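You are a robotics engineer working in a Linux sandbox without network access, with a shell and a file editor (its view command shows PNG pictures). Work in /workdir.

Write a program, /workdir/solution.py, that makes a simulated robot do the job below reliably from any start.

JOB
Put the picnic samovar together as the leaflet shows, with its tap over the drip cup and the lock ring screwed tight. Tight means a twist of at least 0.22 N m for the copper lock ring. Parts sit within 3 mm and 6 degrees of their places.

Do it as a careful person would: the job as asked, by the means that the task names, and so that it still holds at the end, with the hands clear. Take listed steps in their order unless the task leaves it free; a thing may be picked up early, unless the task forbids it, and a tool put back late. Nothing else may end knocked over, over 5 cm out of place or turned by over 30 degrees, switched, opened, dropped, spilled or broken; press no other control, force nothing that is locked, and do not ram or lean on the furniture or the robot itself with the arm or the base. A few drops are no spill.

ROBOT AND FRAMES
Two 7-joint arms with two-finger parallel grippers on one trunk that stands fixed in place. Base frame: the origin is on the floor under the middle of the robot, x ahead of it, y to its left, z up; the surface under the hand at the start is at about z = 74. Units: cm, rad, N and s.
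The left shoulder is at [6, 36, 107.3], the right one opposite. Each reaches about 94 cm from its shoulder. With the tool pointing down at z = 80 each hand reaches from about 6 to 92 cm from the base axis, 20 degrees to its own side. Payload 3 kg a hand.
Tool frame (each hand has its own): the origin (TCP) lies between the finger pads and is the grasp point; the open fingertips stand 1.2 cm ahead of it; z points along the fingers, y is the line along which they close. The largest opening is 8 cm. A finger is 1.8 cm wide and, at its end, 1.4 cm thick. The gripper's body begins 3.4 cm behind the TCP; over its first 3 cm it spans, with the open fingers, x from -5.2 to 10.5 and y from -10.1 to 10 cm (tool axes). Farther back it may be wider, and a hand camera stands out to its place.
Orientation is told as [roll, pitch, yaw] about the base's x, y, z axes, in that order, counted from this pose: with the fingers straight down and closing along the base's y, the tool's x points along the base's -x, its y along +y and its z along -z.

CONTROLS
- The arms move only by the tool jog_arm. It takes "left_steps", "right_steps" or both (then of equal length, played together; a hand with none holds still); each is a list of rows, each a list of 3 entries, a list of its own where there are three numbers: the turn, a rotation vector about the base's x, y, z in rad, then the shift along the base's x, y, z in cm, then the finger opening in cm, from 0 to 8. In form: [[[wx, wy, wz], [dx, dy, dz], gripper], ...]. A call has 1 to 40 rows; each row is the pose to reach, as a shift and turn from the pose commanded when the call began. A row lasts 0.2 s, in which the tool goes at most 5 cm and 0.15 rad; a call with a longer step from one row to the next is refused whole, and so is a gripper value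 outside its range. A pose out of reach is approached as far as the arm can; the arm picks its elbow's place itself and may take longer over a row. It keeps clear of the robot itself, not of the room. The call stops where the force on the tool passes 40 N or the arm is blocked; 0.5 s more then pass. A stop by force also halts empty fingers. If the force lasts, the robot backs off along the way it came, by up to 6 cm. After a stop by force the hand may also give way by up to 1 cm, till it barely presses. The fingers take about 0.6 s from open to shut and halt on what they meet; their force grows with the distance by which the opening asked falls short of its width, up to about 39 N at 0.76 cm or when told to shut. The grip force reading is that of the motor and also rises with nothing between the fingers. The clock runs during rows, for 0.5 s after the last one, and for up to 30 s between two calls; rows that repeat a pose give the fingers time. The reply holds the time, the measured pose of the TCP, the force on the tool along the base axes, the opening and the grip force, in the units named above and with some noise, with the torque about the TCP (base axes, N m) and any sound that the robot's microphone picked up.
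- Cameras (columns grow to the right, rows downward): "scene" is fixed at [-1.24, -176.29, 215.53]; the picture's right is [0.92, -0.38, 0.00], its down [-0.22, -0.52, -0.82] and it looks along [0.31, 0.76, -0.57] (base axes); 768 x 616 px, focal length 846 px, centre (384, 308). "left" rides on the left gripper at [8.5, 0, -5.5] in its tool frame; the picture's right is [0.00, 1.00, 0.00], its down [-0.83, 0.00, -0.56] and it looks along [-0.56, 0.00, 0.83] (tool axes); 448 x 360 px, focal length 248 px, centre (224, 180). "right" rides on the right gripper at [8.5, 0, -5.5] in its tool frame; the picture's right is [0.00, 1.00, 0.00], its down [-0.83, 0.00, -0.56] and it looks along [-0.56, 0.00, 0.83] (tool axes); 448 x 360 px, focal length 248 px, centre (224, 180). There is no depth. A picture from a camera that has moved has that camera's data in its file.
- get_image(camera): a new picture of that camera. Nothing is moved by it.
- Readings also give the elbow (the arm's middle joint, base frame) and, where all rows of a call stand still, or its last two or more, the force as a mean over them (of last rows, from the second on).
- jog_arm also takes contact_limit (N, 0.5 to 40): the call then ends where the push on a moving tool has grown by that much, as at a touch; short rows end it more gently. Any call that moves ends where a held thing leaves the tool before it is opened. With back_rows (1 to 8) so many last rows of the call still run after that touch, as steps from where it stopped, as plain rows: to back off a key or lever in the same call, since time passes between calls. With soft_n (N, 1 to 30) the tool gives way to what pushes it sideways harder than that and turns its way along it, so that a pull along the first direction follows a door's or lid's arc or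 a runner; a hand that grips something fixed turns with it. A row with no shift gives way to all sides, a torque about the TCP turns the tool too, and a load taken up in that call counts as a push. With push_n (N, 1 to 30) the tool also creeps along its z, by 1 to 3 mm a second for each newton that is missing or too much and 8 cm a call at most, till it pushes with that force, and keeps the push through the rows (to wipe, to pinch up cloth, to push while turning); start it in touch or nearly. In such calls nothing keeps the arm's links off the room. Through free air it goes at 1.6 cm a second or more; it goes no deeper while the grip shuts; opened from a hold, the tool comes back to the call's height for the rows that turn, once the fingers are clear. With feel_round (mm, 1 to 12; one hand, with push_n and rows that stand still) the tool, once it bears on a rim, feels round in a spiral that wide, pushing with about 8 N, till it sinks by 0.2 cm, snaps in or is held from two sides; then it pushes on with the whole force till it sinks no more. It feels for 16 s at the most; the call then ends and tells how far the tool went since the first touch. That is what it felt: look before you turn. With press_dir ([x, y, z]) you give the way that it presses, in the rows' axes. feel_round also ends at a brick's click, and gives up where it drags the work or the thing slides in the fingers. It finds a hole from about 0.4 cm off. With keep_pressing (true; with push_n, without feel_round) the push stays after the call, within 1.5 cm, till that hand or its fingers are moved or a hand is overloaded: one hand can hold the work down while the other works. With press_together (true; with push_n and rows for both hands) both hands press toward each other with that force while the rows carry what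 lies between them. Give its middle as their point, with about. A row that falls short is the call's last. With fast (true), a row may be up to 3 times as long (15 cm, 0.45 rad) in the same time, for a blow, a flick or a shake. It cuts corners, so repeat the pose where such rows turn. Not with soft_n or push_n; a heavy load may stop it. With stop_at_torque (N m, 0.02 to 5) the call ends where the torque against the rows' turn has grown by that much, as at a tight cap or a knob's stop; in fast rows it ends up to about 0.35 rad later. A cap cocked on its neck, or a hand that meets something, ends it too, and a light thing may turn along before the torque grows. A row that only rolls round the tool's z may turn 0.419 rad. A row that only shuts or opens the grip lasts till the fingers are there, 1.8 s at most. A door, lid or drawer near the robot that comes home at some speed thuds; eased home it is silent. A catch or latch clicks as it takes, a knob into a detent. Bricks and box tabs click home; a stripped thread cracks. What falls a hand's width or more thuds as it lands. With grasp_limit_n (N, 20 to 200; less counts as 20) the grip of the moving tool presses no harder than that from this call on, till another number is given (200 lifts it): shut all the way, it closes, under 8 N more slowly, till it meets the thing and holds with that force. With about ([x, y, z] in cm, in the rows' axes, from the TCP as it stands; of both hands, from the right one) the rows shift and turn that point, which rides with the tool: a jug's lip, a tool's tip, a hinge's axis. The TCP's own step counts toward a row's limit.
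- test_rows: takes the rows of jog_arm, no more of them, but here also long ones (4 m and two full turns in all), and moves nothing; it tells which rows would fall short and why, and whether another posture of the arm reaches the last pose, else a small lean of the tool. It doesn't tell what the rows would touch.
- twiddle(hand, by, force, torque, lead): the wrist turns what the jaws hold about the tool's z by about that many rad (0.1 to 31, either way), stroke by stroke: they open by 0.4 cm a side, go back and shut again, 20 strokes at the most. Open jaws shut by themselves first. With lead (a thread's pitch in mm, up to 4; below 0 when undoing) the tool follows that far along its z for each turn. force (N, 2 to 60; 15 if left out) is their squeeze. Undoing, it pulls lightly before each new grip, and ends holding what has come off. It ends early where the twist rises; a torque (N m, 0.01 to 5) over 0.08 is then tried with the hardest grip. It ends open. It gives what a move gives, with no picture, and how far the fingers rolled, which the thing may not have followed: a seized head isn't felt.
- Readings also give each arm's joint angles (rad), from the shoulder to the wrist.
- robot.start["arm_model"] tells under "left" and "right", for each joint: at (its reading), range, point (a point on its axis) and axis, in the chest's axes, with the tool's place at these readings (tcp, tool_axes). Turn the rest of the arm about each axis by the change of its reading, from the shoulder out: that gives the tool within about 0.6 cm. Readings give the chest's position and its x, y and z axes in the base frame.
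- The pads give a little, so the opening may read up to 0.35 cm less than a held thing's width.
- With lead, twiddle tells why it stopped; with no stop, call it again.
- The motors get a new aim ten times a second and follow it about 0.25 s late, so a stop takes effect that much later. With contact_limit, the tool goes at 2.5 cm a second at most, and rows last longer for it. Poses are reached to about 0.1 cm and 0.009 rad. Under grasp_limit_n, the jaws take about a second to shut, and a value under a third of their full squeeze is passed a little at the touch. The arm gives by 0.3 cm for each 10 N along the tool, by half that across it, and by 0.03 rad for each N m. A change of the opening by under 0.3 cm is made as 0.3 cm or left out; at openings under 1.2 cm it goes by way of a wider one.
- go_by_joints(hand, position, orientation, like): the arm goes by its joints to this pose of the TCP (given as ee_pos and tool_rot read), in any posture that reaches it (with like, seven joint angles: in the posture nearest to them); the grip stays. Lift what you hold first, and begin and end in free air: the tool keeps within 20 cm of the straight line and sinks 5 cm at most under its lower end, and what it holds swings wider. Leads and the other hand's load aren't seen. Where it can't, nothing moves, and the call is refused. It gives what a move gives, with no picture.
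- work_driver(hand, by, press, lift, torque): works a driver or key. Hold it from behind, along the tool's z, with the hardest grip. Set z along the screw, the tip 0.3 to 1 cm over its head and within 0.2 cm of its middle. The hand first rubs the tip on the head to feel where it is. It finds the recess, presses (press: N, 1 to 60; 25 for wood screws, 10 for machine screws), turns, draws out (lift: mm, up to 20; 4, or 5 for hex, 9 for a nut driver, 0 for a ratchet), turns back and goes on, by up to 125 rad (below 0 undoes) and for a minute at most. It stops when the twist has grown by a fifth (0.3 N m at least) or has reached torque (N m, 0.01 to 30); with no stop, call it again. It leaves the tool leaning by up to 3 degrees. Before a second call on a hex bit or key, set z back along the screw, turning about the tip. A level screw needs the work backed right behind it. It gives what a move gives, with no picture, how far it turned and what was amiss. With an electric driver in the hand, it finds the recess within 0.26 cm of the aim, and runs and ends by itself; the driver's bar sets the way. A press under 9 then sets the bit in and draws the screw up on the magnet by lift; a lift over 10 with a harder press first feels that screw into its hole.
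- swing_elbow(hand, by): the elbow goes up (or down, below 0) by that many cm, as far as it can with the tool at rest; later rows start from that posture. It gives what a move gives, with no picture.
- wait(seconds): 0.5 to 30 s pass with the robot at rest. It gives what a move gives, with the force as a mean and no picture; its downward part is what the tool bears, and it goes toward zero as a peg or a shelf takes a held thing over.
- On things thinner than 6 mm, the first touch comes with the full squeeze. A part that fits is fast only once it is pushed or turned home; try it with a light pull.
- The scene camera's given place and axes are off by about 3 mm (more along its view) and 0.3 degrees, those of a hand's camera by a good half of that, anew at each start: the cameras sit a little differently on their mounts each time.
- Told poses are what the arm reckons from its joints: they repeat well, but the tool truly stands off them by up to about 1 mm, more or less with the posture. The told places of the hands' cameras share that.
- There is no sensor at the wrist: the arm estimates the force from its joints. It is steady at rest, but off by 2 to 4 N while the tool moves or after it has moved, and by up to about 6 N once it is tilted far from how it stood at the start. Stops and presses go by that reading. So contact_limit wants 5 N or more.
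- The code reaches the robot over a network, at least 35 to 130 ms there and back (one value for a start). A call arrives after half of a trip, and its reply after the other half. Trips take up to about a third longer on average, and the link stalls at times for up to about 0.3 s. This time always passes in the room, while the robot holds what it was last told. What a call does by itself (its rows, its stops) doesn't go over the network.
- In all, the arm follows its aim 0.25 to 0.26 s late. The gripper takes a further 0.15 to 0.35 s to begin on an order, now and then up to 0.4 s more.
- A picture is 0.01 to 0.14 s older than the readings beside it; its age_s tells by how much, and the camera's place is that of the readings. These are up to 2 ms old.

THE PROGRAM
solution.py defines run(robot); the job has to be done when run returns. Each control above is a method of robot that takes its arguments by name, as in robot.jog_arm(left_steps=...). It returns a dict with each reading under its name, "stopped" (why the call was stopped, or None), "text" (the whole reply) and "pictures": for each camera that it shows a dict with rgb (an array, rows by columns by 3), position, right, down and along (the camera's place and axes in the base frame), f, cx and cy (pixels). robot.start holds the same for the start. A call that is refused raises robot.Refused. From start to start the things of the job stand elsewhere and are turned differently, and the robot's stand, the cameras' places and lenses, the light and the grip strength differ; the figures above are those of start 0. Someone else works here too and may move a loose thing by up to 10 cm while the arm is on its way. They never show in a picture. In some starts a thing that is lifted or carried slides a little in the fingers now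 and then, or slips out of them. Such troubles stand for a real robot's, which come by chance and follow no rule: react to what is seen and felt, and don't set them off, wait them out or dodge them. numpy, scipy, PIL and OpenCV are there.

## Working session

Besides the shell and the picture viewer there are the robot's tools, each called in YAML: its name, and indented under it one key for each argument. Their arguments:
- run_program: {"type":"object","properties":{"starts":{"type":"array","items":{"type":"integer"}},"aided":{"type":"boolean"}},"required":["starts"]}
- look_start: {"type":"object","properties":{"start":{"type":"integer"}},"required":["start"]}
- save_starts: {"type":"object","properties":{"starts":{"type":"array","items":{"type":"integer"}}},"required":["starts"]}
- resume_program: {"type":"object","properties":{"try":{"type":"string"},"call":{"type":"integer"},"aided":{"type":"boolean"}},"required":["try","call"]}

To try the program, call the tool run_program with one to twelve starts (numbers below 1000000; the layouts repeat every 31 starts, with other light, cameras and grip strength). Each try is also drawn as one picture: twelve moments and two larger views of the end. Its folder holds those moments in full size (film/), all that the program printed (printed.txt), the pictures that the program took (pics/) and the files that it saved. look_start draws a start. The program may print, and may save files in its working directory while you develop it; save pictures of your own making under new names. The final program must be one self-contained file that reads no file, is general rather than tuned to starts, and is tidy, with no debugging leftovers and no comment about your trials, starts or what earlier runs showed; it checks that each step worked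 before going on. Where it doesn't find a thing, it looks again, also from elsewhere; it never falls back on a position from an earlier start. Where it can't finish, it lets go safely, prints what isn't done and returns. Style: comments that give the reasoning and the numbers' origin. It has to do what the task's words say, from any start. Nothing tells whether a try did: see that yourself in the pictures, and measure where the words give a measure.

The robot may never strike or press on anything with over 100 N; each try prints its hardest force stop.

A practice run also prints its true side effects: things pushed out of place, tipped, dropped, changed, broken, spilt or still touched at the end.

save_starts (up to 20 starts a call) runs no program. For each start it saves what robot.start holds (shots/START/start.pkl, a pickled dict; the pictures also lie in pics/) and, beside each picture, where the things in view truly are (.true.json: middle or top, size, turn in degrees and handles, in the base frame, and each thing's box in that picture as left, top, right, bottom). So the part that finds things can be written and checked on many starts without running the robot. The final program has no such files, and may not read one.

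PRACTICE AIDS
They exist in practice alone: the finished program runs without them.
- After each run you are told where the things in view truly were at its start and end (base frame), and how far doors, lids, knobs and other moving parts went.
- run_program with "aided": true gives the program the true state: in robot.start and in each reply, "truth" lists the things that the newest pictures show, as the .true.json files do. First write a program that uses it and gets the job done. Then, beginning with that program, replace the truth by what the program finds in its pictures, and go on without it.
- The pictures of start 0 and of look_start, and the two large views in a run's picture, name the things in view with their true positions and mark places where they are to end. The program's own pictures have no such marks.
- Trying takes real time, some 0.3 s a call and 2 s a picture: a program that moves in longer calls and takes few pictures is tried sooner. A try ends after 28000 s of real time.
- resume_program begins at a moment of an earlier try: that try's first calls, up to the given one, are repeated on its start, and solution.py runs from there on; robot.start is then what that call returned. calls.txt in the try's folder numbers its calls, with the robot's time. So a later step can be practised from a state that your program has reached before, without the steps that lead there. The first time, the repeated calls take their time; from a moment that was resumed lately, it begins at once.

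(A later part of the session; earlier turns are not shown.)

```bash
cd /workdir; cat src/d_sight.py
```

```text
# ---------------------------------------------------------------- sight

CHANCE = 0.25  # the support that a wrong outline finds in clutter


class View:
    """A picture of a hand's camera, made ready for matching outlines in it."""
    CONTRAST = 8.0  # grey levels a pixel at which an edge counts half; grain stays under 3

    def __init__(self, picture, tool, opening, mount=np.zeros(3)):
        axes = Rotation.from_matrix(np.c_[picture["right"], picture["down"], picture["along"]]).as_matrix()
        self.pose = frame(picture["position"] + tool[:3, :3] @ mount, axes)
        self.eye, self.tool, self.f = self.pose[:3, 3], tool, picture["f"]
        self.centre = np.array([picture["cx"], picture["cy"]]) - 0.5  # pixel indices name a pixel's middle
        self.fingers, self.opening = fingers(tool, opening), opening
        self.rgb = cv2.GaussianBlur(np.asarray(picture["rgb"], np.float32), (0, 0), 0.7)
        self.size = np.array(self.rgb.shape[1::-1])
        self.gx, self.gy = (cv2.Sobel(self.rgb, cv2.CV_32F, *order) / 8 for order in ((1, 0), (0, 1)))
        self.fields = {}

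    def project(self, points):
        """Pixels of the points, and whether they lie in the picture."""
        local = (points - self.eye) @ self.pose[:3, :3]
        pixels = local[..., :2] / np.maximum(local[..., 2:], 1e-3) * self.f + self.centre
        return pixels, (local[..., 2] > 3) & (pixels > 3).all(-1) & (pixels < self.size - 4).all(-1)

    def across(self, points, ways):
        """For edge points: their normals in the picture, how far they move along these for a cm
        along each base axis, and how little their edge is foreshortened."""
        local, ways = (points - self.eye) @ self.pose[:3, :3], ways @ self.pose[:3, :3]
        ray = local[:, :2] / local[:, 2:]
        along = ways[:, :2] - ray * ways[:, 2:]
        normals = unit(along)[:, ::-1] * [1, -1]
        slopes = self.f * np.c_[normals, -(normals * ray).sum(1)] / local[:, 2:]
        return normals, slopes @ self.pose[:3, :3].T, np.minimum(np.linalg.norm(along, axis=1), 1)

    def sample(self, image, pixels):
        index = np.clip(np.rint(pixels), 0, self.size - 1).astype(int)
        return image[index[..., 1], index[..., 0]]

    def field(self, blur):
        """The picture's edges as complex numbers of twice their normal's angle, spread by blur pixels.

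        An outline that lies on its edges scores 1 in it, and clutter cancels out."""
        if 0 not in self.fields:
            gx, gy = self.gx, self.gy
            twice = (gx * gx - gy * gy).sum(2) + 2j * (gx * gy).sum(2)
            strength, angle = np.abs(twice), np.angle(twice) / 2
            u, v = np.meshgrid(*(np.arange(n, dtype=np.float32) for n in self.size))
            beside = [cv2.remap(strength, u + side * np.cos(angle), v + side * np.sin(angle), cv2.INTER_LINEAR)
                      for side in (-1, 1)]
            self.fields[0] = (strength >= np.maximum(*beside)) * twice / (strength + self.CONTRAST ** 2)
        if blur not in self.fields:
            wide = 2.5 * blur * gaussian_filter(self.fields[0], blur)  # 2.5 = sqrt(2 pi) restores a line's height
            self.fields[blur] = wide / np.maximum(np.abs(wide), 1)
        return self.fields[blur]

    def nearest_edges(self, pixels, normals, reach):
        """How many pixels along each normal the likeliest edge lies, and how clear it is (0 to 1)."""
        steps = np.arange(-reach - 0.5, reach + 0.75, 0.5)
        line = np.float32(pixels[:, None] + steps[:, None] * normals[:, None])
        gx, gy = (cv2.remap(g, line[..., 0], line[..., 1], cv2.INTER_CUBIC) for g in (self.gx, self.gy))
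        nx, ny = normals[:, None, :1], normals[:, None, 1:]
        over, along = np.linalg.norm(gx * nx + gy * ny, axis=2), np.linalg.norm(gy * nx - gx * ny, axis=2)
        middle = over[:, 1:-1]
        peak = (middle >= over[:, :-2]) & (middle > over[:, 2:]) & (middle > 2 * along[:, 1:-1])
        merit = peak * np.sqrt(middle) * np.exp(-(steps[1:-1] / reach) ** 2)
        best = merit.argmax(1) + 1
        before, top, after = (over[np.arange(len(best)), best + k] for k in (-1, 0, 1))
        offsets = steps[best] + 0.25 * (before - after) / np.minimum(before - 2 * top + after, -1e-6)
        found = merit.max(1) > 0
        return np.where(found, offsets, 0), found * top ** 2 / (top ** 2 + self.CONTRAST ** 2)

    def unhidden(self, points, others):
        """Which points are in the picture and behind neither a finger nor one of the other things."""
        seen = self.project(points)[1]
        for shape, pose in [*self.fingers, *others]:
            if seen.any():
                back = inverse(pose)
                seen[seen] = ~shape.hides(carry(back, points[seen]), carry(back, self.eye))
        return seen

    def colours(self):
        """For each material, how much each pixel looks like it (0 to 1)."""
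        # The fingers are grey, so they show the light's and the camera's colour cast.
        spots = [(0.9, side * (self.opening / 2 + 1.1 + 0.7 * max(0, -0.4 - z)), z)
                 for side in (-1, 1) for z in np.linspace(-1.5, 1, 12)]
        grey = np.median(np.log(self.sample(self.rgb, self.project(carry(self.tool, spots))[0]) + 8), 0)
        r, g, b = np.moveaxis(np.log(self.rgb + 8) - grey + grey.mean(), 2, 0)
        light = np.maximum(np.maximum(r, g), b) - np.percentile(g, 75)

        def rise(value, low, high):
            return np.clip((value - low) / (high - low), 0, 1)

        dark = rise(light, -1.2, -1.6)
        warm, red = rise(r - b, 0.45, 0.75), rise(r - g, 0.38, 0.55)
        return np.stack([
            np.maximum(warm * (1 - 0.6 * red), 0.5 * dark), warm * red,
            dark * rise(np.abs(r - b), 0.6, 0.3), np.maximum(rise(b - g, 0.15, 0.4), 0.3 * dark),
            rise(r - b, 0.3, 0.5) * rise(r - g, 0.1, 0.25), rise(b - r, -0.1, 0.03) * (1 - dark)])


Sighting = collections.namedtuple("Sighting", "pose support share length")
SCATTER = np.random.default_rng(0).normal(size=(2500, 6)) * np.linspace(0, 1.6, 2500)[:, None] ** 0.5


def weight(seen):
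    """How many more edge points speak for a sighting than would by chance."""
    return (seen.support - CHANCE) * seen.length


def doubled(normals):
    return (normals[:, 0] - 1j * normals[:, 1]) ** 2


def outline_in(view, shape, pose, others):
    """The edge points that the view should show, their directions, and the share that is in sight."""
    points, ways, _ = shape.edges(carry(inverse(pose), view.eye))
    seen = view.unhidden(carry(pose, points), others)
    return points[seen], ways[seen], seen.mean()


def fit(views, shape, expected, spread, others=(), about=None):
    """The pose near the expected one in which the shape's edges lie on the pictures' edges.

    spread: how far it may be off (1 sigma) along and round the axes of the frame `about`, which is
    the base's at the shape's middle if left out. support: the part of the outline that met an edge.
    """
    about = frame(carry(expected, shape.middle)) if about is None else about
    spread, back = np.asarray(spread, float), inverse(about) @ expected

    def moved(change):
        return about @ frame(change[:3], turn(change[3:])) @ back

    def outlines(pose):
        found = [(view, *outline_in(view, shape, pose, others)) for view in views]
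        return [entry for entry in found if len(entry[1]) >= 10]

    def settle(change, seen, reaches):
        for reach in reaches:
            pose = moved(change)
            normal, right, met, whole = np.diag(spread ** -2), -change / spread ** 2, 0, 0
            for view, points, ways, _ in seen:
                at = carry(pose, points)
                normals, slopes, length = view.across(at, ways @ pose[:3, :3].T)
                offsets, clear = view.nearest_edges(view.project(at)[0], normals, reach)
                weights = length * clear / (1 + (offsets / (0.3 * reach)) ** 2)
                jacobian = np.c_[slopes @ about[:3, :3],
                                 np.cross(at - carry(about, change[:3]), slopes) @ about[:3, :3]]
                normal, right = normal + (jacobian.T * weights) @ jacobian, right + jacobian.T @ (weights * offsets)
                # Edges are found to about 0.6 pixels, and the shapes are true to about 0.03 cm.
                near = np.abs(offsets) < 0.6 + 0.03 * np.linalg.norm(slopes, axis=1)
                met, whole = met + (length * near * np.minimum(2 * clear, 1)).sum(), whole + length.sum()
            change = change + np.linalg.solve(normal, right)
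        return met / whole, change

    seen = outlines(expected)
    if not seen:
        return Sighting(expected, 0.0, 0.0, 0)
    # Rims show two or three edges side by side, so scattered poses are rated first, to start on the right one.
    changes, rating = SCATTER * spread, -0.004 * (SCATTER ** 2).sum(1)
    turns = turn(changes[:, 3:]).transpose(0, 2, 1)
    for view, points, ways, _ in seen:
        some = thinned(len(points), 200)
        normals = view.across(carry(expected, points[some]), ways[some] @ expected[:3, :3].T)[0]
        pixels = view.project(carry(about, carry(back, points[some]) @ turns + changes[:, None, :3]))[0]
        rating = rating + (view.sample(view.field(2), pixels) * doubled(normals)).real.mean(1) / len(seen)
    _, change = max((settle(changes[k], seen, (3, 2)) for k in np.argsort(-rating)[:4]), key=lambda pair: pair[0])
    seen = outlines(moved(change)) or seen
    support, change = settle(change, seen, (3, 2, 2, 2))
    return Sighting(moved(change), support, max(entry[3] for entry in seen), sum(len(entry[1]) for entry in seen))


def mount_error(view):
    """How far the camera truly sits from its told place (tool axes), by where it shows the dark pads."""
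    ends = np.array([(PAD_EDGES + [0, view.opening / 2, 0]) * [1, side, 1] for side in (-1, 1)]).reshape(-1, 2, 3)
    points = carry(view.tool, np.linspace(ends[:, 0], ends[:, 1], 10).reshape(-1, 3))
    ways = np.tile(unit(ends[:, 1] - ends[:, 0]), (10, 1)) @ view.tool[:3, :3].T
    normals, slopes, _ = view.across(points, ways)
    shifts = 0.2 * SCATTER[:, :3]  # the task gives a good half of 3 mm
    pixels = view.project(points + shifts[:, None])[0]
    shift = shifts[(view.sample(view.field(1), pixels) * doubled(normals)).real.mean(1).argmax()]
    for reach in (3, 2, 2):
        offsets, clear = view.nearest_edges(view.project(points + shift)[0], normals, reach)
        weights = clear / (1 + (offsets / 0.8) ** 2)
        shift = shift + np.linalg.solve((slopes.T * weights) @ slopes + np.eye(3), slopes.T @ (weights * offsets))
    return -shift @ view.tool[:3, :3]


def tint(view, shape, axes, places, free):
    """How well the colours suit the shape at each of the places; free masks what is known to be other things."""
    points, _, materials = shape.skin()
    some = thinned(len(points), 48)
    pixels, inside = view.project(places[:, None] + points[some] @ axes.T)
    u, v = np.moveaxis(np.clip(np.rint(pixels), 0, view.size - 1).astype(int), -1, 0)
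    return np.where(inside & free[v, u], view.colours[materials[some], v, u], 0.2).mean(1)


def painted(view, things):
    """The pixels that the things cover, each solid taken as convex."""
    mask = np.zeros(view.size[::-1], np.uint8)
    for shape, pose in things:
        for solid in shape.solids * (shape is not TRAY):
            pixels, inside = view.project(carry(pose, solid.skin(0.7)[0]))
            if inside.any():
                cv2.fillConvexPoly(mask, cv2.convexHull(np.int32(np.clip(pixels + 0.5, -2000, 2000))), 1)
    return mask


def free_pixels(view, others):
    """The pixels that neither the fingers nor the other things account for."""
    return cv2.dilate(painted(view, [*view.fingers, *others]), np.ones((5, 5), np.uint8)) == 0


def coloured_pixels(view, shape, pose, free):
    """How many of the pixels that the shape would cover have its colours, less a toll for each."""
    covered = (painted(view, [(shape, pose)]) > 0) & free
    return (view.colours[np.unique(shape.skin()[2])].max(0)[covered] - 0.3).sum()


def rate(view, shape, axes, places, step, free):
    """How much of the shape's outline lies on edges at each of the places, give or take half a step."""
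    rating, sides = np.zeros(len(places)), shape.side_of((view.eye - places) @ axes)
    for side in np.unique(sides, axis=0):
        group = (sides == side).all(1)
        points, ways = (column @ axes.T for column in shape.outline_from(tuple(side)))
        normals, slopes, _ = view.across(points + places[group].mean(0), ways)
        blur = int(np.clip(round(0.6 * step * np.linalg.norm(slopes, axis=1).mean()), 1, 6))
        pixels, inside = view.project(places[group, None] + points)
        match = (view.sample(view.field(blur), pixels) * doubled(normals)).real - 0.1
        rating[group] = (match * (inside & view.sample(free, pixels))).sum(1)
    return rating


def search(view, shape, rests, ground, others):
    """Looks for the shape all over the table; gives the merit (0 to 1) and pose of the likeliest place.

    rests: poses in which it may lie on a plane at z = 0. ground: gives a grid of places on the ground.
    Colour picks out places cheaply, the outline rates them, and a fit settles the best of them.
    """
    step, free = max(0.4, 0.07 * shape.radius), free_pixels(view, others)
    grid = ground(step)
    grid = grid[view.project(grid)[1] & (np.linalg.norm(grid - view.eye, axis=1) < 60)]
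    wanted = view.colours[np.unique(shape.skin()[2])].max(0) * free
    near = cv2.dilate(np.uint8(cv2.blur(np.float32(wanted), (3, 3)) > 0.4), np.ones((15, 15), np.uint8))
    tinted = []
    for rest in rests:
        places = grid + rest[:3, 3] - carry(rest, shape.middle) * [1, 1, 0]
        places = places[view.sample(near, view.project(places + rest[:3, :3] @ shape.middle)[0]) > 0]
        tinted.append((rest[:3, :3], places, tint(view, shape, rest[:3, :3], places, free)))
    least = max([0.25, *np.sort(np.concatenate([colour for _, _, colour in tinted]))[-30000:][:1]])
    rated = []
    for axes, places, colour in tinted:
        places, colour = places[colour >= least], colour[colour >= least]
        rated += zip(rate(view, shape, axes, places, step, free) * np.sqrt(colour), places, itertools.repeat(axes))

    tried = []
    for _, place, axes in sorted(rated, key=lambda entry: -entry[0])[:400]:
        if len(tried) < 6 and not any(apart(shape, frame(place, axes), other) < 3 * step for other in tried):
            tried.append(frame(place, axes))
    if not tried:
        return 0.0, None

    def merit_of(seen):
        colour = tint(view, shape, seen.pose[:3, :3], seen.pose[None, :3, 3], free)[0]
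        return seen.support * min(1, 0.55 + colour) * min(1, 0.4 + seen.share)

    best = max((fit([view], shape, pose, resting(shape, pose, step), others) for pose in tried),
               key=lambda seen: (merit_of(seen) - CHANCE) * seen.length)
    best = righted(view, shape, best, others)
    return merit_of(best), best.pose


def righted(view, shape, seen, others, margin=0):
    """The sighting, or one at another heading that is better by a margin of edge points.

    A round body fits at any heading; only its tap, spout or handles tell the true one. These are
    thin, so their colour is counted too: a cm2 of it like the 15 edge points round it.
    """
    if shape.round:
        return seen
    place, free = seen.pose[:3, 3], free_pixels(view, others)
    turned = [turn(UP * angle) @ seen.pose[:3, :3] for angle in np.arange(0.2, 6.1, 0.05)]
    likeliest = max(turned, key=lambda axes: rate(view, shape, axes, place[None], 0.4, free)[0])
    rivals = [fit([view], shape, frame(place, axes), resting(shape, seen.pose, 0.4), others)
              for axes in (likeliest, turn(UP * np.pi) @ seen.pose[:3, :3])]
    worth = 15 * (np.linalg.norm(place - view.eye) / view.f) ** 2
    return max([seen, *(rival for rival in rivals if rival.support > 0.75 * seen.support)],
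               key=lambda one: (weight(one) + worth * coloured_pixels(view, shape, one.pose, free)
                                + margin * (one is seen)))


def stray_places(views, shape, ground, others):
    """Places, the likeliest first, where the views show the shape's colours and no known thing."""
    grid = ground(1.0) + UP * 0.35 * shape.radius
    colour, count = np.zeros((2, len(grid)))
    for view in views:
        free = free_pixels(view, others)
        stray = view.colours[np.unique(shape.skin()[2])].max(0) * free
        pixels, inside = view.project(grid)
        seen = inside & view.sample(free, pixels) & (np.linalg.norm(grid - view.eye, axis=1) < 70)
        # Blurred over a third of the shape's radius, which is 6 pixels a cm from a lookout.
        colour = colour + seen * np.sqrt(view.sample(gaussian_filter(stray, 2 * shape.radius), pixels))
        count = count + seen
    rating, places = colour / (count + 0.5), []
    for k in np.argsort(-rating)[:(rating > 0.2).sum()]:
        if all(np.linalg.norm(grid[k] - place) > 1.5 * shape.radius for place in places):
            places.append(grid[k])
    return places


def tumbled(views, shape, place, level, others):
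    """A few poses in which the shape may lie near the place, turned in whatever way.

    Random poses each climb toward a better match of colour and edges, and the worse ones drop out round by round.
    """
    random, frees = np.random.default_rng(0), [free_pixels(view, others) for view in views]
    skin, _, materials = (column[thinned(len(column), 64)] for column in shape.skin())

    def rate_all(axes, middles, blur):
        def placed(points):
            return (points - shape.middle) @ axes.transpose(0, 2, 1) + middles[:, None]

        body = placed(skin)
        rating = -0.3 * len(views) * np.maximum(level(middles) - 0.3 - body[..., 2].min(1), 0)  # sunk in the ground
        for view, free in zip(views, frees):
            pixels, inside = view.project(body)
            u, v = np.moveaxis(np.clip(np.rint(pixels), 0, view.size - 1).astype(int), -1, 0)
            rating += np.where(inside & free[v, u], view.colours[materials, v, u], 0.3).mean(1)
            eyes = ((view.eye - middles)[:, None] @ axes)[:, 0] + shape.middle
            sides, which = np.unique(shape.side_of(eyes), axis=0, return_inverse=True)
            points, ways = np.stack([shape.sketch_from(tuple(side)) for side in sides], 1)[:, which.ravel()]
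            pixels, inside = view.project(placed(points))
            du, dv = np.moveaxis(unit(view.project(placed(points + 0.1 * ways))[0] - pixels), -1, 0)
            match = (view.sample(view.field(blur), pixels) * (dv + 1j * du) ** 2).real
            rating += 1.5 * np.where(inside & view.sample(free, pixels), match, 0.1).mean(1)
        return rating

    count = 600 if shape.round else 3000  # which puts a start within about 0.2 rad of any pose
    axes = Rotation.from_quat(random.normal(size=(count, 4))).as_matrix()
    middles = place + 0.2 * shape.radius * random.normal(size=(count, 3))
    for stride, blur, tries, keep in ((0.15, 6, 12, count // 4), (0.07, 4, 24, count // 12), (0.03, 2, 48, count)):
        rating = rate_all(axes, middles, blur)
        for _ in range(tries):
            steps = stride * random.normal(size=(len(axes), 6)) * random.random((len(axes), 1))
            turned, moved = turn(2 * steps[:, 3:]) @ axes, middles + shape.radius * steps[:, :3]
            new = rate_all(turned, moved, blur)
            up = new > rating
            axes[up], middles[up], rating[up] = turned[up], moved[up], new[up]
        best = np.argsort(-rating)[:keep]
        axes, middles = axes[best], middles[best]
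    poses = []
    for pose in (frame(middle - turned @ shape.middle, turned) for turned, middle in zip(axes, middles)):
        if len(poses) < 8 and all(apart(shape, pose, other) > 0.3 * shape.radius for other in poses):
            poses.append(pose)
    return poses


def resting(shape, pose, slide):
    """The spread of a thing that may have slid that far (cm) on a level ground."""
    return [slide, slide, 0.1, 1e-4, 1e-4, 1e-4 if shape.round and pose[2, 2] ** 2 > 0.99 else slide / shape.radius]


def adrift(shape, slide):
    """The spread of a thing that may be off by that much in every way."""
    return [slide] * 3 + [slide / shape.radius] * 3


def apart(shape, one, two):
    """How far apart two poses put the shape: its middle's way plus its rim's."""
    angle = np.linalg.norm(one[:3, 2] - two[:3, 2] if shape.round else turn_vector(one[:3, :3] @ two[:3, :3].T))
    return np.linalg.norm(carry(one, shape.middle) - carry(two, shape.middle)) + angle * shape.radius


def headings(shape, span=2 * np.pi):
    """Upright poses at headings so close that the shape's rim moves by about a step of the search."""
    count = 1 if shape.round else int(span / max(0.4 / shape.radius, 0.09))
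    return [upright(0, 0, 0, span * k / count) for k in range(count)]
```

```bash
cd /workdir; cat src/e_arm.py
```

```text
# ---------------------------------------------------------------- the arms

class Mishap(Exception):
    """A step went wrong in a way that a fresh look and another try may mend."""


class Arm:
    """One arm: its readings, its reach, and its moves along lines."""
    # From the arm's model: the wrist lies 20.7 cm behind the TCP and 8.8 cm beside the tool's axis,
    # and at most 71.9 cm from the shoulder. The last joint's range is -3.65 to 2.08 rad; TWIST keeps inside it.
    WRIST_BACK, WRIST_ASIDE, STRETCH, TWIST = 20.7, 8.8, 71.9, (-3.3, 1.85)

    def __init__(self, robot, side, traces):
        self.robot, self.side, self.sign = robot, side, 1 if side == "left" else -1
        chest = frame(robot.start["chest position"], np.transpose(robot.start["chest axes"]))
        self.shoulder = carry(chest, robot.start["arm_model"][side]["point"][0])
        self.held, self.grip = None, None  # the part in the fingers, and its pose in the tool's frame
        self.source = None    # the part's pose and the tool's when it was taken, and the opening round it
        self.traces = traces  # where the pose is noted in which a part slips
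        self.mounts = []      # measures of the camera's mount
        self.read(robot.start)
        self.opening = min(self.width, 8.0)

    def read(self, reply):
        roll, pitch, yaw = reply[self.side + "_tool_rot"]
        self.pose = tool_at(reply[self.side + "_ee_pos"], yaw, pitch, roll)
        self.width, self.torque = reply[self.side + "_width"], reply[self.side + "_torque"]
        # Steep leans swing the elbow sideways, and it stays there; the shoulder then soon meets a stop.
        self.swivelled = abs(reply[self.side + "_joint angles"][2]) > 0.7
        return reply

    def look(self):
        """A view through this hand's camera. The first ones with open fingers also tell its true mount."""
        picture = self.robot.get_image(camera=self.side)["pictures"][self.side]
        if len(self.mounts) < 5 and self.width > 7.5 and not self.held:
            self.mounts.append(mount_error(View(picture, self.pose, self.width)))
        return View(picture, self.pose, self.width, np.median(self.mounts or [np.zeros(3)], 0))

    def bearing(self, pose):
        return np.arctan2(*(pose[:3, 3] - self.shoulder)[1::-1])

    def angles(self, pose):
        """Yaw, pitch and roll of a pose, the yaw taken within the last joint's range."""
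        roll, pitch, yaw = Rotation.from_matrix(pose[:3, :3] @ TOOL_DOWN).as_euler("xyz")
        near = self.bearing(pose) + self.sign * np.mean(self.TWIST)
        return np.array([near + wrap(yaw - near), pitch, roll])

    def line(self, one, two, spacing=1.0):
        """Poses from one to the other, that many cm apart; 12 cm count for a rad, about the hand's own size."""
        start, swing, way = self.angles(one), self.angles(two) - self.angles(one), (two - one)[:3, 3]
        count = int(max(np.linalg.norm(way[:2]), 12 * np.abs(swing).max()) / spacing) + 2
        return [tool_at(one[:3, 3] + share * way, *(start + share * swing)) for share in np.linspace(0, 1, count)]

    def rows(self, poses):
        """Rows count from the measured pose, so each call also takes out the last one's error."""
        return {self.side + "_steps": [[turn_vector(pose[:3, :3] @ self.pose[:3, :3].T).tolist(),
                                        (pose[:3, 3] - self.pose[:3, 3]).tolist(), float(self.opening)]
                                       for pose in poses]}

    def can_follow(self, *poses):
        """Whether the joints allow a way through the poses; with a steeply leaning tool, reach alone doesn't tell."""
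        way = [pose for one, two in zip((self.pose, *poses), poses) for pose in self.line(one, two, 10)[1:]]
        return "fall short" not in self.robot.test_rows(**self.rows(way))["text"]

    def wrist(self, pose):
        behind = pose[:3, 3] - self.WRIST_BACK * pose[:3, 2]
        home = self.shoulder - behind
        return behind + self.WRIST_ASIDE * unit(home - (home @ pose[:3, 2]) * pose[:3, 2])

    def spare(self, pose):
        """How many cm farther the arm could stretch at this pose."""
        return self.STRETCH - np.linalg.norm(self.wrist(pose) - self.shoulder)

    def within_reach(self, pose):
        """The pose, drawn level toward the shoulder as far as need be."""
        while (lack := 0.7 - self.spare(pose)) > 0:
            pose = shifted(pose, (lack + 0.05) * unit((self.shoulder - pose[:3, 3]) * [1, 1, 0]))
        return pose

    def forearm(self, pose):
        """Points along the underside of the wrist and forearm, which are about 14 cm thick."""
        wrist = self.wrist(pose)
        along = unit((self.shoulder - wrist) * [1, 1, 0])
        round_it = [7 * (np.sin(a) * np.cross(UP, along) - np.cos(a) * UP) for a in np.linspace(-1.6, 1.6, 11)]
        return np.array([wrist + back * along + out for back in range(-4, 24, 2) for out in round_it])

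    def move(self, *poses, opening=None, step=4.0, rest=1, **options):
        """Goes through the poses at step cm a row; tells whether a touch under contact_limit ended it."""
        self.opening = self.opening if opening is None else opening
        poses = [self.pose, *poses]
        legs = [(b[:3, 3] - a[:3, 3], turn_vector(b[:3, :3] @ a[:3, :3].T)) for a, b in zip(poses, poses[1:])]
        # 0.03 rad of turn count as a cm, which keeps the fastest rows within their limit of 0.15 rad.
        ends = np.cumsum([0] + [max(np.linalg.norm(way), np.linalg.norm(swing) / 0.03, 1e-6) for way, swing in legs])
        path = []
        for done in np.linspace(0, ends[-1], int(ends[-1] / step) + 2)[1:]:
            k = np.searchsorted(ends, done) - 1
            share = (done - ends[k]) / (ends[k + 1] - ends[k])
            path.append(frame(poses[k][:3, 3] + share * legs[k][0], turn(share * legs[k][1]) @ poses[k][:3, :3]))
        path += [poses[-1]] * rest
        for first in range(0, len(path), 40):
            stopped = self.read(self.robot.jog_arm(**self.rows(path[first:first + 40]), **options))["stopped"]
            if self.held and (self.width < 0.15 or "left the tool" in (stopped or "")):
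                lost, self.held = self.held, None
                self.traces[lost] = self.pose @ self.grip
                raise Mishap(f"the {lost} slipped out of the fingers")
            if stopped and options:
                return True
            missed = np.linalg.norm(self.pose[:3, 3] - path[first:first + 40][-1][:3, 3])
            if stopped or (missed > 1.0 and "push_n" not in options):
                raise Mishap(f"the {self.side} arm was held up: {stopped or 'out of reach'}")
        return False

    def feel(self, pose, limit=6.0):
        """Creeps to the pose; tells whether it met something first. 6 N is just above the reading's drift."""
        return self.move(pose, step=0.25 if self.held else 0.5, contact_limit=limit)

    def fingers_to(self, opening):
        self.move(self.pose, opening=opening, rest=2)

    def unswivel(self):
        """Brings the elbow back over the line from the shoulder to the hand, which points down in free air."""
        with contextlib.suppress(self.robot.Refused):
            self.read(self.robot.go_by_joints(hand=self.side, position=self.pose[:3, 3].tolist(),
                                              orientation=[0, 0, 0], like=[0, -0.4, 0, 2.55, 0, 1.0, 0]))

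    def things(self):
        """The hand and what it holds, as (shape, pose)."""
        load = [(SHAPES[self.held], self.pose @ self.grip)] if self.held else []
        return [(PALM, self.pose), *fingers(self.pose, self.width), *load]
```

```bash
cd /workdir; cat src/f_table.py
```

```text
# ---------------------------------------------------------------- the table

LEANS = (0, -0.1, -0.2, -0.3, -0.45, -0.6, 0.15)  # rad; leaning ahead adds about 3 cm of reach for each 0.2
TABLE, TRAY_FLOOR = 74.0, 0.6  # the top's height as the task gives it; a tray's floor above that
SWINGS = np.arange(-6, 6) * np.pi / 6
LEEWAY = 1.1    # cm that the fingers open beyond a toppled part's width; it is seen to about 0.2 cm
TOPPLED = 0.15  # rad of tilt from which a part no longer suits its usual grasp

# grasp: the tool's pose against the part. back: the way in which it comes from, for each cm of height.
# opening, width: of the fingers, round the part and on it. goal: the pose that the part is to get.
# usual: whether it is the grasp given in PARTS; in any other the part may turn between the pads.
Plan = collections.namedtuple("Plan", "cost arm grasp back opening width goal usual", defaults=[None] * 7)
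NO_PLAN = Plan(np.inf)


def skin_of(things, spacing):
    return np.concatenate([carry(pose, shape.skin(spacing)[0]) for shape, pose in things])


def distances(points, things):
    """How far each point is from the things, told up to 3 cm."""
    least = np.full(len(points), 3.0)
    for shape, pose in things:
        near = np.linalg.norm(points - carry(pose, shape.middle), axis=1) < shape.radius + 3
        if near.any():
            least[near] = np.minimum(least[near], shape.distance(carry(inverse(pose), points[near])))
    return least


def clearance(points, things):
    return distances(points, things).min()


def overhung(movers, things, margin=0.0):
    """Whether the things, grown by a margin, keep the movers from going straight up."""
    points = np.concatenate([np.zeros((0, 3))] + [carry(pose, shape.skin()[0] + margin * shape.skin()[1])
                                                  for shape, pose in things if shape is not TRAY])
    for shape, pose in movers:
        back, middle = inverse(pose), carry(pose, shape.middle)
        near = points[np.linalg.norm((points - middle)[:, :2], axis=1) < shape.radius]
        if shape.hides(carry(back, near), carry(back, middle - 1e4 * UP)).any():  # as seen from far below
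            return True
    return False


def lowest(things):
    return skin_of(things, 0.4)[:, 2].min()


def headroom(name, pose, tool):
    """How far the tool rises from a grasp till its fingertips, 1.2 cm ahead, are over the part."""
    return skin_of([(SHAPES[name], pose)], 0.4)[:, 2].max() - tool[2, 3] + 1.2


def hovering(name, pose, tool, back):
    """The tool's pose 5 cm before it gets round a part."""
    return shifted(tool, back * headroom(name, pose, tool) + 5 * unit(back))


def bears(lower, upper):
    return upper is not None and (upper == lower or bears(lower, PARTS[upper].on))


class Table:
    """What stands on the table, as last seen."""

    def __init__(self):
        self.trays, self.stands = [], []
        self.poses = {}   # of the parts that no hand holds
        self.traces = {}  # the poses in which parts were last known before they went missing
        self.seated = []  # the parts of the samovar so far

    def things(self, *without):
        return ([(TRAY, pose) for pose in self.trays] + [(STAND, pose) for pose in self.stands]
                + [(SHAPES[name], pose) for name, pose in self.poses.items() if name not in without])

    def screens(self):
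        """The things that may hide a fallen part."""
        return [(FOOT_BODY if shape is SHAPES["foot"] else shape, pose) for shape, pose in self.things()]

    def loose(self):
        return [name for name in self.poses if name not in self.seated]

    def toppled(self, name):
        return bool(tilt_of(self.poses[name]) > TOPPLED)

    def imagine(self, without=(), **poses):
        """A copy of the table with some parts gone or elsewhere."""
        table = copy.copy(self)
        table.poses = {name: pose for name, pose in {**self.poses, **poses}.items() if name not in without}
        return table

    def on_tray(self, points, inset=0.0):
        inside = [(np.abs(carry(inverse(pose), points)[:, :2]) < TRAY_HALF - inset).all(1) for pose in self.trays]
        return np.any([np.zeros(len(points), bool), *inside], 0)

    def is_spot(self, pose):
        """Whether a pose is one on a tray."""
        return self.on_tray(pose[None, :3, 3])[0]

    def level(self, points):
        """The height of the ground at the points."""
        return TABLE + TRAY_FLOOR * self.on_tray(points)

    def ground(self, step):
        """A grid of places on the ground, as far as the hands can fetch a thing from."""
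        front = self.span()[0] - 3 if self.trays else 48
        grid = np.stack(np.meshgrid(np.arange(front, 92, step), np.arange(-66, 66, step), [0.0]), -1).reshape(-1, 3)
        grid[:, 2] = self.level(grid)
        return grid

    def grounded(self, name, pose):
        """The pose, raised or lowered till the part bears on the ground."""
        points = skin_of([(SHAPES[name], pose)], 0.5)
        return shifted(pose, UP * (self.level(points) - points[:, 2]).max())

    def settled(self, name, pose):
        """A pose that was seen, made exact where the part stands on the ground within the error of sight."""
        if name == "ring" and pose[2, 2] < 0:  # it is the same either way up
            pose = pose @ frame(2 * SHAPES[name].middle, turn([np.pi, 0, 0]))
        standing = self.grounded(name, upright(*pose[:3, 3], heading_of(pose)))
        return standing if tilt_of(pose) < 0.07 and abs(standing[2, 3] - pose[2, 3]) < 0.25 else pose

    def taken(self, name, pose, things=None):
        """Whether the part would pass through another one there, more than by a touch."""
        parts = [thing for thing in things or self.things(name) if thing[0] not in (TRAY, STAND)]
        return (distances(skin_of([(SHAPES[name], pose)], 0.5), parts) < 0.05).mean() > 0.04

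    def span(self):
        """From where to where along x the top is known to be free: as far as the trays show, and 2 cm more."""
        ends = [carry(pose, (*(TRAY_HALF * corner), 0))[0] for pose in self.trays
                for corner in itertools.product((-1, 1), repeat=2)]
        return min(ends) - 2, max(ends) + 2

    def relief(self, held):
        """A function that tells, for points, the height of the highest thing within 2 cm.

        Sight from afar is good to 1 cm, and the arm cuts corners by as much. A part that is missing
        may be anywhere, and all but the tank are under 7 cm high."""
        origin, cell = np.array([0, -100]), 0.5
        heights = np.full((260, 400), TABLE + 7 * bool(set(PARTS) - {*self.poses, held}), np.float32)

        def cells(points):
            return tuple(np.clip((points[:, :2] - origin) / cell, 0, np.array(heights.shape) - 1).astype(int).T)

        for thing in self.things():
            points = skin_of([thing], 0.5)
            np.maximum.at(heights, cells(points), points[:, 2])
        heights = cv2.dilate(heights, cv2.getStructuringElement(cv2.MORPH_ELLIPSE, (9, 9)))
        return lambda points: heights[cells(points)]

    def seat(self, name):
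        """Where a part belongs. The tank may sit a little askew on the foot; what it bears goes by the two's mean."""
        part, heading = PARTS[name], heading_of(self.poses["foot"])
        if part.on != "foot":
            heading += wrap(heading_of(self.poses["tank"]) - heading) / 2
        return upright(*carry(self.poses[part.on], part.seat), heading)

    def off_seat(self, name):
        """A part's pose against its seat, less those turns that change nothing."""
        off, alike = inverse(self.seat(name)) @ self.poses[name], PARTS[name].alike
        spin = heading_of(off) if SHAPES[name].round else alike[np.abs(wrap(heading_of(off) - alike)).argmin()]
        return off @ upright(0, 0, 0, -spin)

    def in_seat(self, name):
        """The task allows 0.3 cm and 6 degrees; a part that has gone into its seat has less than half that play."""
        off = self.off_seat(name)
        return np.linalg.norm(off[:3, 3]) < 0.35 and tilt_of(off) < 0.07

    def samovar(self):
        """The parts put together so far as one shape, in the foot's frame."""
        back = inverse(self.poses["foot"])
        return Shape.joined([(SHAPES[name], back @ self.poses[name]) for name in self.seated])

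    def set(self, name, pose):
        """Notes a part's pose. In the samovar all parts shift with it, and those that it bears turn with it."""
        if name in self.seated:
            old = self.poses[name]
            for other in self.seated:
                self.poses[other] = (pose @ inverse(old) @ self.poses[other] if bears(name, other)
                                     else shifted(self.poses[other], pose[:3, 3] - old[:3, 3]))
        self.poses[name] = pose

    # ------------------------------------------------------------ ways and grasps

    def route(self, arm, goal, opening):
        """A way for the hand over all things. A load is kept low, and goes round other parts where that is lower."""
        line, relief = arm.line(arm.pose, goal), self.relief(arm.held)
        shares, slope = np.linspace(0, 1, len(line)), 1.5 if arm.held else 0.3
        across = unit(np.cross(UP, (goal - arm.pose)[:3, 3]))
        # Heights are known to 0.3 cm; the palm's and the forearm's own sizes less well.
        tips = carry(inverse(arm.pose), skin_of(arm.things()[1:] + fingers(arm.pose, opening), 1.0))
        palm, margin = PALM.skin(1.0)[0], 1.2 if arm.held else 2.5

        def need(pose):
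            groups = (carry(pose, tips), margin), (np.r_[carry(pose, palm), arm.forearm(pose)], 2.5)
            return pose[2, 3] + max((relief(points) - points[:, 2]).max() + gap for points, gap in groups)

        ways = []
        for bow in (0, 4, -4, 8, -8, 12, -12)[:7 if arm.held and len(line) > 12 else 1]:
            way = [shifted(pose, across * bow * np.sin(np.pi * share)) for pose, share in zip(line, shares)]
            for _ in range(2):  # drawing a pose within reach may bring it over other things
                needs = np.array([need(pose) for pose in way])
                needs[[0, -1]] = np.maximum(needs[[0, -1]], [arm.pose[2, 3], goal[2, 3]])
                heights = (needs - slope * len(way) * np.abs(shares[:, None] - shares)).max(1)
                way = [arm.within_reach(at_height(pose, z)) for pose, z in zip(way, heights)]
            ahead = np.array([pose[0, 3] for pose in way])
            # Near the top's edge a part that slips would end on the floor.
            risk = np.maximum(self.span()[0] + 8 - ahead, ahead + 10 - self.span()[1]).clip(0).mean() if arm.held else 0
            ways.append((heights.mean() + 0.06 * abs(bow) + risk, way))
        return min(ways, key=lambda entry: entry[0])[1]

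    def way_out(self, arm):
        """The least level shift after which a hand that has just raised its load can go straight up."""
        others = self.things(arm.held)
        points = skin_of(arm.things(), 0.5)
        for length, angle in [(0, 0), *itertools.product(np.arange(1, 9), SWINGS)]:
            slide = length * np.array([np.cos(angle), np.sin(angle), 0])
            if (not overhung([(shape, shifted(pose, slide)) for shape, pose in arm.things()], others, 0.4)
                    and all(clearance(points + slide * (k + 1) / length, others) > 0 for k in range(length))):
                return slide
        return np.zeros(3)

    def awkwardness(self, arm, tool, opening, things, rise):
        """How ill the pose suits the arm, which has to rise that far from it; infinite where it can't be taken."""
        twist = arm.sign * (arm.angles(tool)[0] - arm.bearing(tool))
        spare = min(arm.spare(tool), arm.spare(shifted(tool, UP * rise)))
        if not arm.TWIST[0] < twist < arm.TWIST[1] or spare < 0.4:
            return np.inf
        tips = skin_of(fingers(tool, opening), 0.4)
        body = np.r_[skin_of([(PALM, tool)], 0.8), arm.forearm(tool)]
        # The fingers have to pass close by; the rest of the hand is less well known, and kept farther off.
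        gaps = np.array([clearance(tips, things), clearance(body, things), body[:, 2].min() - TABLE])
        if (gaps < [0.0, 0.35, 1.0]).any() or rise and overhung([(PALM, tool), *fingers(tool, opening)], things):
            return np.inf
        beyond = body[body[:, 2] < TABLE + 25, 0].max(initial=0) - self.span()[1]  # the leaflet stands there
        return (3 * (np.maximum([1.0, 2.0, 2.0] - gaps, 0) ** 2).sum() + 0.3 * max(0, 3 - spare) ** 2
                + 0.4 * twist ** 2 + 0.2 * max(0, beyond) ** 2)

    def plan(self, name, goal, arms, tries=6):
        """The least awkward way to move a part to the goal; with no goal, to set it upright on a tray."""
        if goal is not None and not self.toppled(name):
            for cramped in (False, True):
                if (plan := self.standing_plan(name, goal, arms, cramped)).arm:
                    return plan
            if not self.is_spot(goal):  # a seat wants the usual grasp; a tray takes any
                return NO_PLAN
        plans = itertools.islice(self.toppled_plans(name, goal, arms), tries)
        return min(plans, key=lambda plan: plan.cost, default=NO_PLAN)

    def standing_plan(self, name, goal, arms, cramped=False):
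        """Where it is cramped, the fingers open less and take the drawer higher up, over a tray's rim."""
        part, pose, others = PARTS[name], self.poses[name], self.things(name)
        stops = [goal] if part.entry[2] else [goal, goal @ frame(part.entry)]
        opening, best = min(part.opening, part.width + 0.9) if cramped else part.opening, NO_PLAN
        for lean, cant, arm in itertools.product(LEANS, part.cants, arms):
            toll = 4 * abs(lean) + 12 * lean ** 2
            if toll > best.cost:
                continue
            # A lean lowers a corner of the 1.8 cm wide fingertips; the grasp rises by as much.
            rise = 0.9 * abs(np.sin(lean)) - 1.2 * (1 - np.cos(lean)) + 0.6 * (cramped and name == "drawer")
            grasps = [upright(*(part.hold + UP * rise), yaw) @ frame(axes=turn([cant, 0, 0])) @ tool_at(0, 0, lean)
                      for yaw in part.closing]
            picks = [self.awkwardness(arm, pose @ grasp, opening, self.things(), 3) for grasp in grasps]
            if toll + min(picks) >= best.cost:
                continue
            puts = [sum(self.awkwardness(arm, stop @ grasp, opening, others, part.entry[2] + 3) for stop in stops)
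                    for grasp in grasps]
            for (i, one), (j, two) in itertools.product(enumerate(part.closing), repeat=2):
                cost = toll + picks[i] + puts[j]
                if cost < best.cost and np.abs(wrap(two - one - part.alike)).min() < 1e-6:
                    end = goal @ upright(0, 0, 0, two - one)
                    best = Plan(cost, arm, grasps[i], UP, opening, part.width, end, usual=True)
        return best

    def raised(self, name, tool, width):
        """Grasps for a pinch at the TCP: the hand rises till its fingertips are free, the part still on the pads."""
        tips = np.concatenate([skin_of(fingers(tool, min(width + more, 8)), 0.4) for more in (0.4, LEEWAY)])
        tips = tips[carry(inverse(tool), tips)[:, 2] > -0.6]
        rises = max(0, (self.level(tips) + 0.05 - tips[:, 2]).max()) + np.arange(8) * 0.2
        rises = rises[(rises * abs(tool[2, 0]) < 0.75) & (rises * abs(tool[2, 2]) < 1.05 - 0.2 * (name != "key"))]
        gaps = distances((tips + UP * rises[:, None, None]).reshape(-1, 3), self.things()).reshape(-1, len(tips))
        return [inverse(self.poses[name]) @ shifted(tool, UP * rise) for rise in rises[gaps.min(1) > 0]]

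    def waist_grasps(self, name):
        """Firm grasps of a toppled part from above, with the closing line about level: (grasp, width)."""
        pose, pitches = self.poses[name], np.arange(-24, 24) * np.pi / 24
        level = np.arctan2(pose[2, 1], pose[2, 0]) + ANY
        for (point, width, face, cant), flip in itertools.product(WAISTS[name], HALF):
            # Flat faces turn to the pads by themselves, so the closing line may be a little off them to be level.
            yaws = level[:12] if face is None else [level[np.abs(wrap(level - face)).argmin()]]
            for yaw, pitch in itertools.product(yaws, pitches):
                waist = pose @ upright(0, 0, 0, yaw) @ frame(point, turn([cant, 0, 0])) @ tool_at(0, flip, pitch)
                if abs(waist[2, 1]) < 0.35 and lean_of(waist) < 1.05:
                    yield from ((grasp, width) for grasp in self.raised(name, waist, width)[:4:3])

    def rough_grasps(self, name):
        """Pinches round a toppled part's middle or ends at any yaw, in which it may turn: (cost, grasp, width)."""
        points = skin_of([(SHAPES[name], self.poses[name])], 0.3)
        order = np.argsort(points @ np.linalg.svd(points - points.mean(0), full_matrices=False)[2][0])
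        ends = [(10, points[end].mean(0)) for end in np.array_split(order, 4)[::3]]
        for (cost, point), yaw, lean in itertools.product([(0, points.mean(0)), *ends], ANY,
                                                          (0, -0.3, 0.3, -0.6, 0.6, -0.8, -1.0)):
            tool = tool_at(point, yaw, lean)
            x, y, z = carry(inverse(tool), points).T
            between = y[(np.abs(x) < 0.9) & (np.abs(z) < 1.2)]
            if len(between) and 0.9 < (width := np.ptp(between)) < 7.3:
                tool = tool @ frame((0, between.min() + width / 2, 0))
                yield from ((cost, grasp, width) for grasp in self.raised(name, tool, width)[:1])

    def toppled_ways(self, name, goal):
        """Grasps of a toppled part, and the pose that it is to get: (cost, grasp, width, pose).

        To set it upright, the hand leans one way at the pick and the other way after. It can swing by about
        1.5 rad, and a part that needs more is let go as near upright as can be."""
        pose = self.poses[name]
        if goal is not None and self.is_spot(goal):
            yield from ((10 + cost, grasp, width, goal) for cost, grasp, width in self.rough_grasps(name))
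        for grasp, width in self.waist_grasps(name):
            if goal is not None:
                if (lean := lean_of(goal @ grasp)) < 1.4:
                    yield 4 * lean ** 2, grasp, width, goal
                continue
            for lean in (np.arctan2(grasp[2, 0], -grasp[2, 2]), -0.3, -0.45, -0.6, -0.8, 0.7, 0.85, 1.0, 1.15):
                tool = tool_at(0, heading_of(pose @ grasp @ tool_at(0)), lean)
                end = tool @ inverse(grasp)
                floor = lowest([(SHAPES[name], end), *fingers(tool, width)])
                if (abs(lean) < 1.4 and tilt_of(end) < max(0.1, tilt_of(pose) - 0.9)
                        and lowest([(PALM, tool)]) > floor + 0.6):
                    yield 20 * tilt_of(end) + 4 * lean ** 2, grasp, width, shifted(end, -UP * floor)

    def toppled_plans(self, name, goal, arms):
        """Those ways of moving a toppled part that the arms can go, the ones with less lean first."""
        pose = self.poses[name]
        ways = sorted(((toll + 4 * lean_of(pose @ grasp) ** 2, grasp, width, end)
                       for toll, grasp, width, end in self.toppled_ways(name, goal)), key=lambda way: way[0])
        for (toll, grasp, width, end), arm in itertools.product(ways, arms):
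            tool, opening = pose @ grasp, min(width + LEEWAY, 8)
            cost, back = toll + self.awkwardness(arm, tool, opening, self.things(), 0), tool[:3, 2] / tool[2, 2]
            if cost == np.inf or arm.spare(shifted(tool, UP * 2)) < 0.4:
                continue
            over = arm.within_reach(hovering(name, pose, tool, back))
            approach = [(tool + share * (over - tool), share == 1) for share in (0.2, 0.4, 0.6, 1)]
            if any(self.awkwardness(arm, at, opening, self.things(), top) == np.inf for at, top in approach):
                continue
            if not arm.can_follow(over, tool):
                continue
            spins = PARTS[name].alike if tilt_of(end) < TOPPLED else ONE
            ends = self.spots(name, end, SWINGS) if goal is None else [end @ upright(0, 0, 0, spin) for spin in spins]
            rated = ((self.awkwardness(arm, end @ grasp, opening, self.things(name), 5), end) for end in ends)
            for put, end in itertools.islice((entry for entry in rated if entry[0] < 30), 3):
                if arm.can_follow(over, tool, *(shifted(p, UP * 5) for p in (tool, end @ grasp)), end @ grasp):
                    yield Plan(cost + put, arm, grasp, back, opening, width, end, usual=False)
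                    break

    def spots(self, name, pose, swings=ONE):
        """Poses on the trays with room for the fingers round a part, those first that ask the least way and turn.

        pose: how it is to lie, on a ground at z = 0. swings: the turns that it may be given."""
        shape, others = SHAPES[name], [thing for thing in self.things(name) if thing[0] is not TRAY]
        grid = [(x, y, TRAY_FLOOR) for x in np.arange(-10, 11, 2.5) for y in np.arange(-9, 10, 3)]
        places = np.concatenate([carry(tray, grid) for tray in self.trays])
        options = itertools.product(places[distances(places + UP, others) >= 3], swings)
        pose = shifted(pose, carry(pose, shape.middle) * [-1, -1, 0])
        room = 0.9 if name == "tank" else 1.8  # which is taken by its chimney, over its own middle
        for place, swing in sorted(options, key=lambda option: np.linalg.norm(option[0] - self.poses[name][:3, 3])
                                   + 5 * abs(option[1])):
            spot = upright(*place, swing) @ pose
            points = skin_of([(shape, spot)], 0.7)
            if (self.on_tray(points[points[:, 2] < TABLE + 2.5], 1.5).all() and clearance(points, others) > room
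                    and not overhung([(shape, spot)], others, room)):
                yield spot

    def as_it_lies(self, name):
        """A part's pose, on a ground at z = 0."""
        return shifted(self.poses[name], -UP * lowest([(SHAPES[name], self.poses[name])]))

    def aside(self, name, goal, arms):
        """The part to move first, and a spot for it, so that the hands can get at this one: itself or another."""
        handy = []
        spots = list(itertools.islice(self.spots(name, self.as_it_lies(name), SWINGS), 600 * (name != "foot")))
        if self.toppled(name) or name != "key":  # which would hardly keep standing on its plug
            for spot in (spots[k] for k in thinned(len(spots), 80)):
                if len(handy) < 8 and self.imagine(**{name: spot}).plan(name, goal, arms, tries=1).arm:
                    if self.plan(name, spot, arms).arm:
                        return name, spot
                    handy.append(spot)
        for aim in (goal, *handy[::3]):
            for move in self.clearings(name, aim, arms):
                return move
        # Failing that it is moved anyhow, upright if that can be done: it may well come to lie better.
        for spot in [None] * self.toppled(name) + [spots[k] for k in thinned(len(spots), 12)]:
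            if self.plan(name, spot, arms).arm:
                return name, spot
        raise Mishap(f"neither hand can take the {name} where it lies")

    def clearings(self, name, goal, arms):
        """Other parts that keep this one from going to the goal, each with a spot where it would not."""
        # The key needs its stand; of the others, the large ones are left standing where that will do.
        gone = {other for other in self.loose() if other not in (name, "key") and not self.toppled(other)}
        if not self.imagine(gone).plan(name, goal, arms).arm:
            return
        for other in sorted(gone, key=lambda other: -SHAPES[other].radius):
            if self.imagine(gone - {other}).plan(name, goal, arms).arm:
                gone.remove(other)
        for other in sorted(gone, key=lambda other: SHAPES[other].radius):
            swings = ONE if SHAPES[other].round else SWINGS
            for spot in itertools.islice(self.spots(other, self.as_it_lies(other), swings), 60):
                if (self.plan(other, spot, arms).arm
                        and self.imagine(gone - {other}, **{other: spot}).plan(name, goal, arms).arm):
                    yield other, spot

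    def plan_twist(self, arms):
        """The least awkward way to turn the ring: its cost, the arm that turns, the arm that holds the
        tank, and that one's pose against the tank, from the side at the handle nearest to it."""
        plans, over_ring = [], tool_at(self.poses["ring"][:3, 3] + PARTS["ring"].hold)
        for (turner, holder), lean in itertools.product((arms, arms[::-1]), (-1.1, -1.0, -0.9)):
            grasp = tool_at(np.multiply(HANDLE, (1, holder.sign, 1)), -holder.sign * np.pi / 2, lean)
            cost = sum(self.awkwardness(holder, self.poses["tank"] @ grasp @ frame((0, 0, -back)), 8,
                                        self.things("tank"), 0) for back in (0, 6))
            # The turning hand has to point straight down, so it can't lean for more reach.
            spare = turner.spare(over_ring)
            cost += 5 * (lean + 1.1) + (2 * max(0, 2 - spare) ** 2 if spare > 0.3 else np.inf)
            plans.append((cost, turner, holder, grasp))
        return min(plans, key=lambda plan: plan[0])

    def rehearse(self, site, arms):
        """How awkward the steps with little choice of grasp would be with the foot at that site."""
        trial, cost = self.imagine(foot=site), 0
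        for name in ("cup", "drawer", "grate", "tank", "key", "lid", "ring"):
            if name in ("drawer", "key") and name in self.loose() and not self.toppled(name):
                cost += trial.standing_plan(name, trial.seat(name), arms).cost
            trial.poses[name] = trial.seat(name)
        return cost + trial.plan_twist(arms)[0]

    def site(self, arms):
        """Where the foot is to stand: near where it is, with room for the hands and in reach of both."""
        foot, others = self.poses["foot"], self.things("foot", *self.seated)
        drawer = frame(np.add(PARTS["drawer"].seat, PARTS["drawer"].entry))
        room = skin_of([(SHAPES["foot"], np.eye(4)), (SHAPES["drawer"], drawer)], 0.7)
        front, sites = min(self.span()[0], carry(foot, room)[:, 0].min()), []
        for dx, dy, swing in itertools.product(*[np.arange(-12, 13) * 1.5] * 2, np.arange(-4, 5) * 0.12):
            site = upright(foot[0, 3] + dx, foot[1, 3] + dy, TABLE, heading_of(foot) + swing)
            spare = min(arm.spare(tool_at(site[:3, 3] + 22 * UP)) for arm in arms)
            cost = 0.5 * np.hypot(dx, dy) + 4 * abs(swing) + 5 * bool(dx or dy or swing)
            sites.append((cost + max(0, 1 - spare) ** 2 + 15 * max(0, abs(heading_of(site)) - 0.25), site))
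        rehearsed = []
        for cost, site in sorted(sites, key=lambda entry: entry[0]):
            points = carry(site, room)
            if points[:, 0].min() >= front - 1e-6 and clearance(points, others) > 1.3:
                rehearsed.append((cost + self.rehearse(site, arms), site))
                if sum(entry[0] < np.inf for entry in rehearsed) == 20 or len(rehearsed) == 300:
                    break
        cost, site = min(rehearsed, key=lambda entry: entry[0], default=(np.inf, None))
        if cost == np.inf:
            raise Mishap("there is no free place for the foot")
        return site
```

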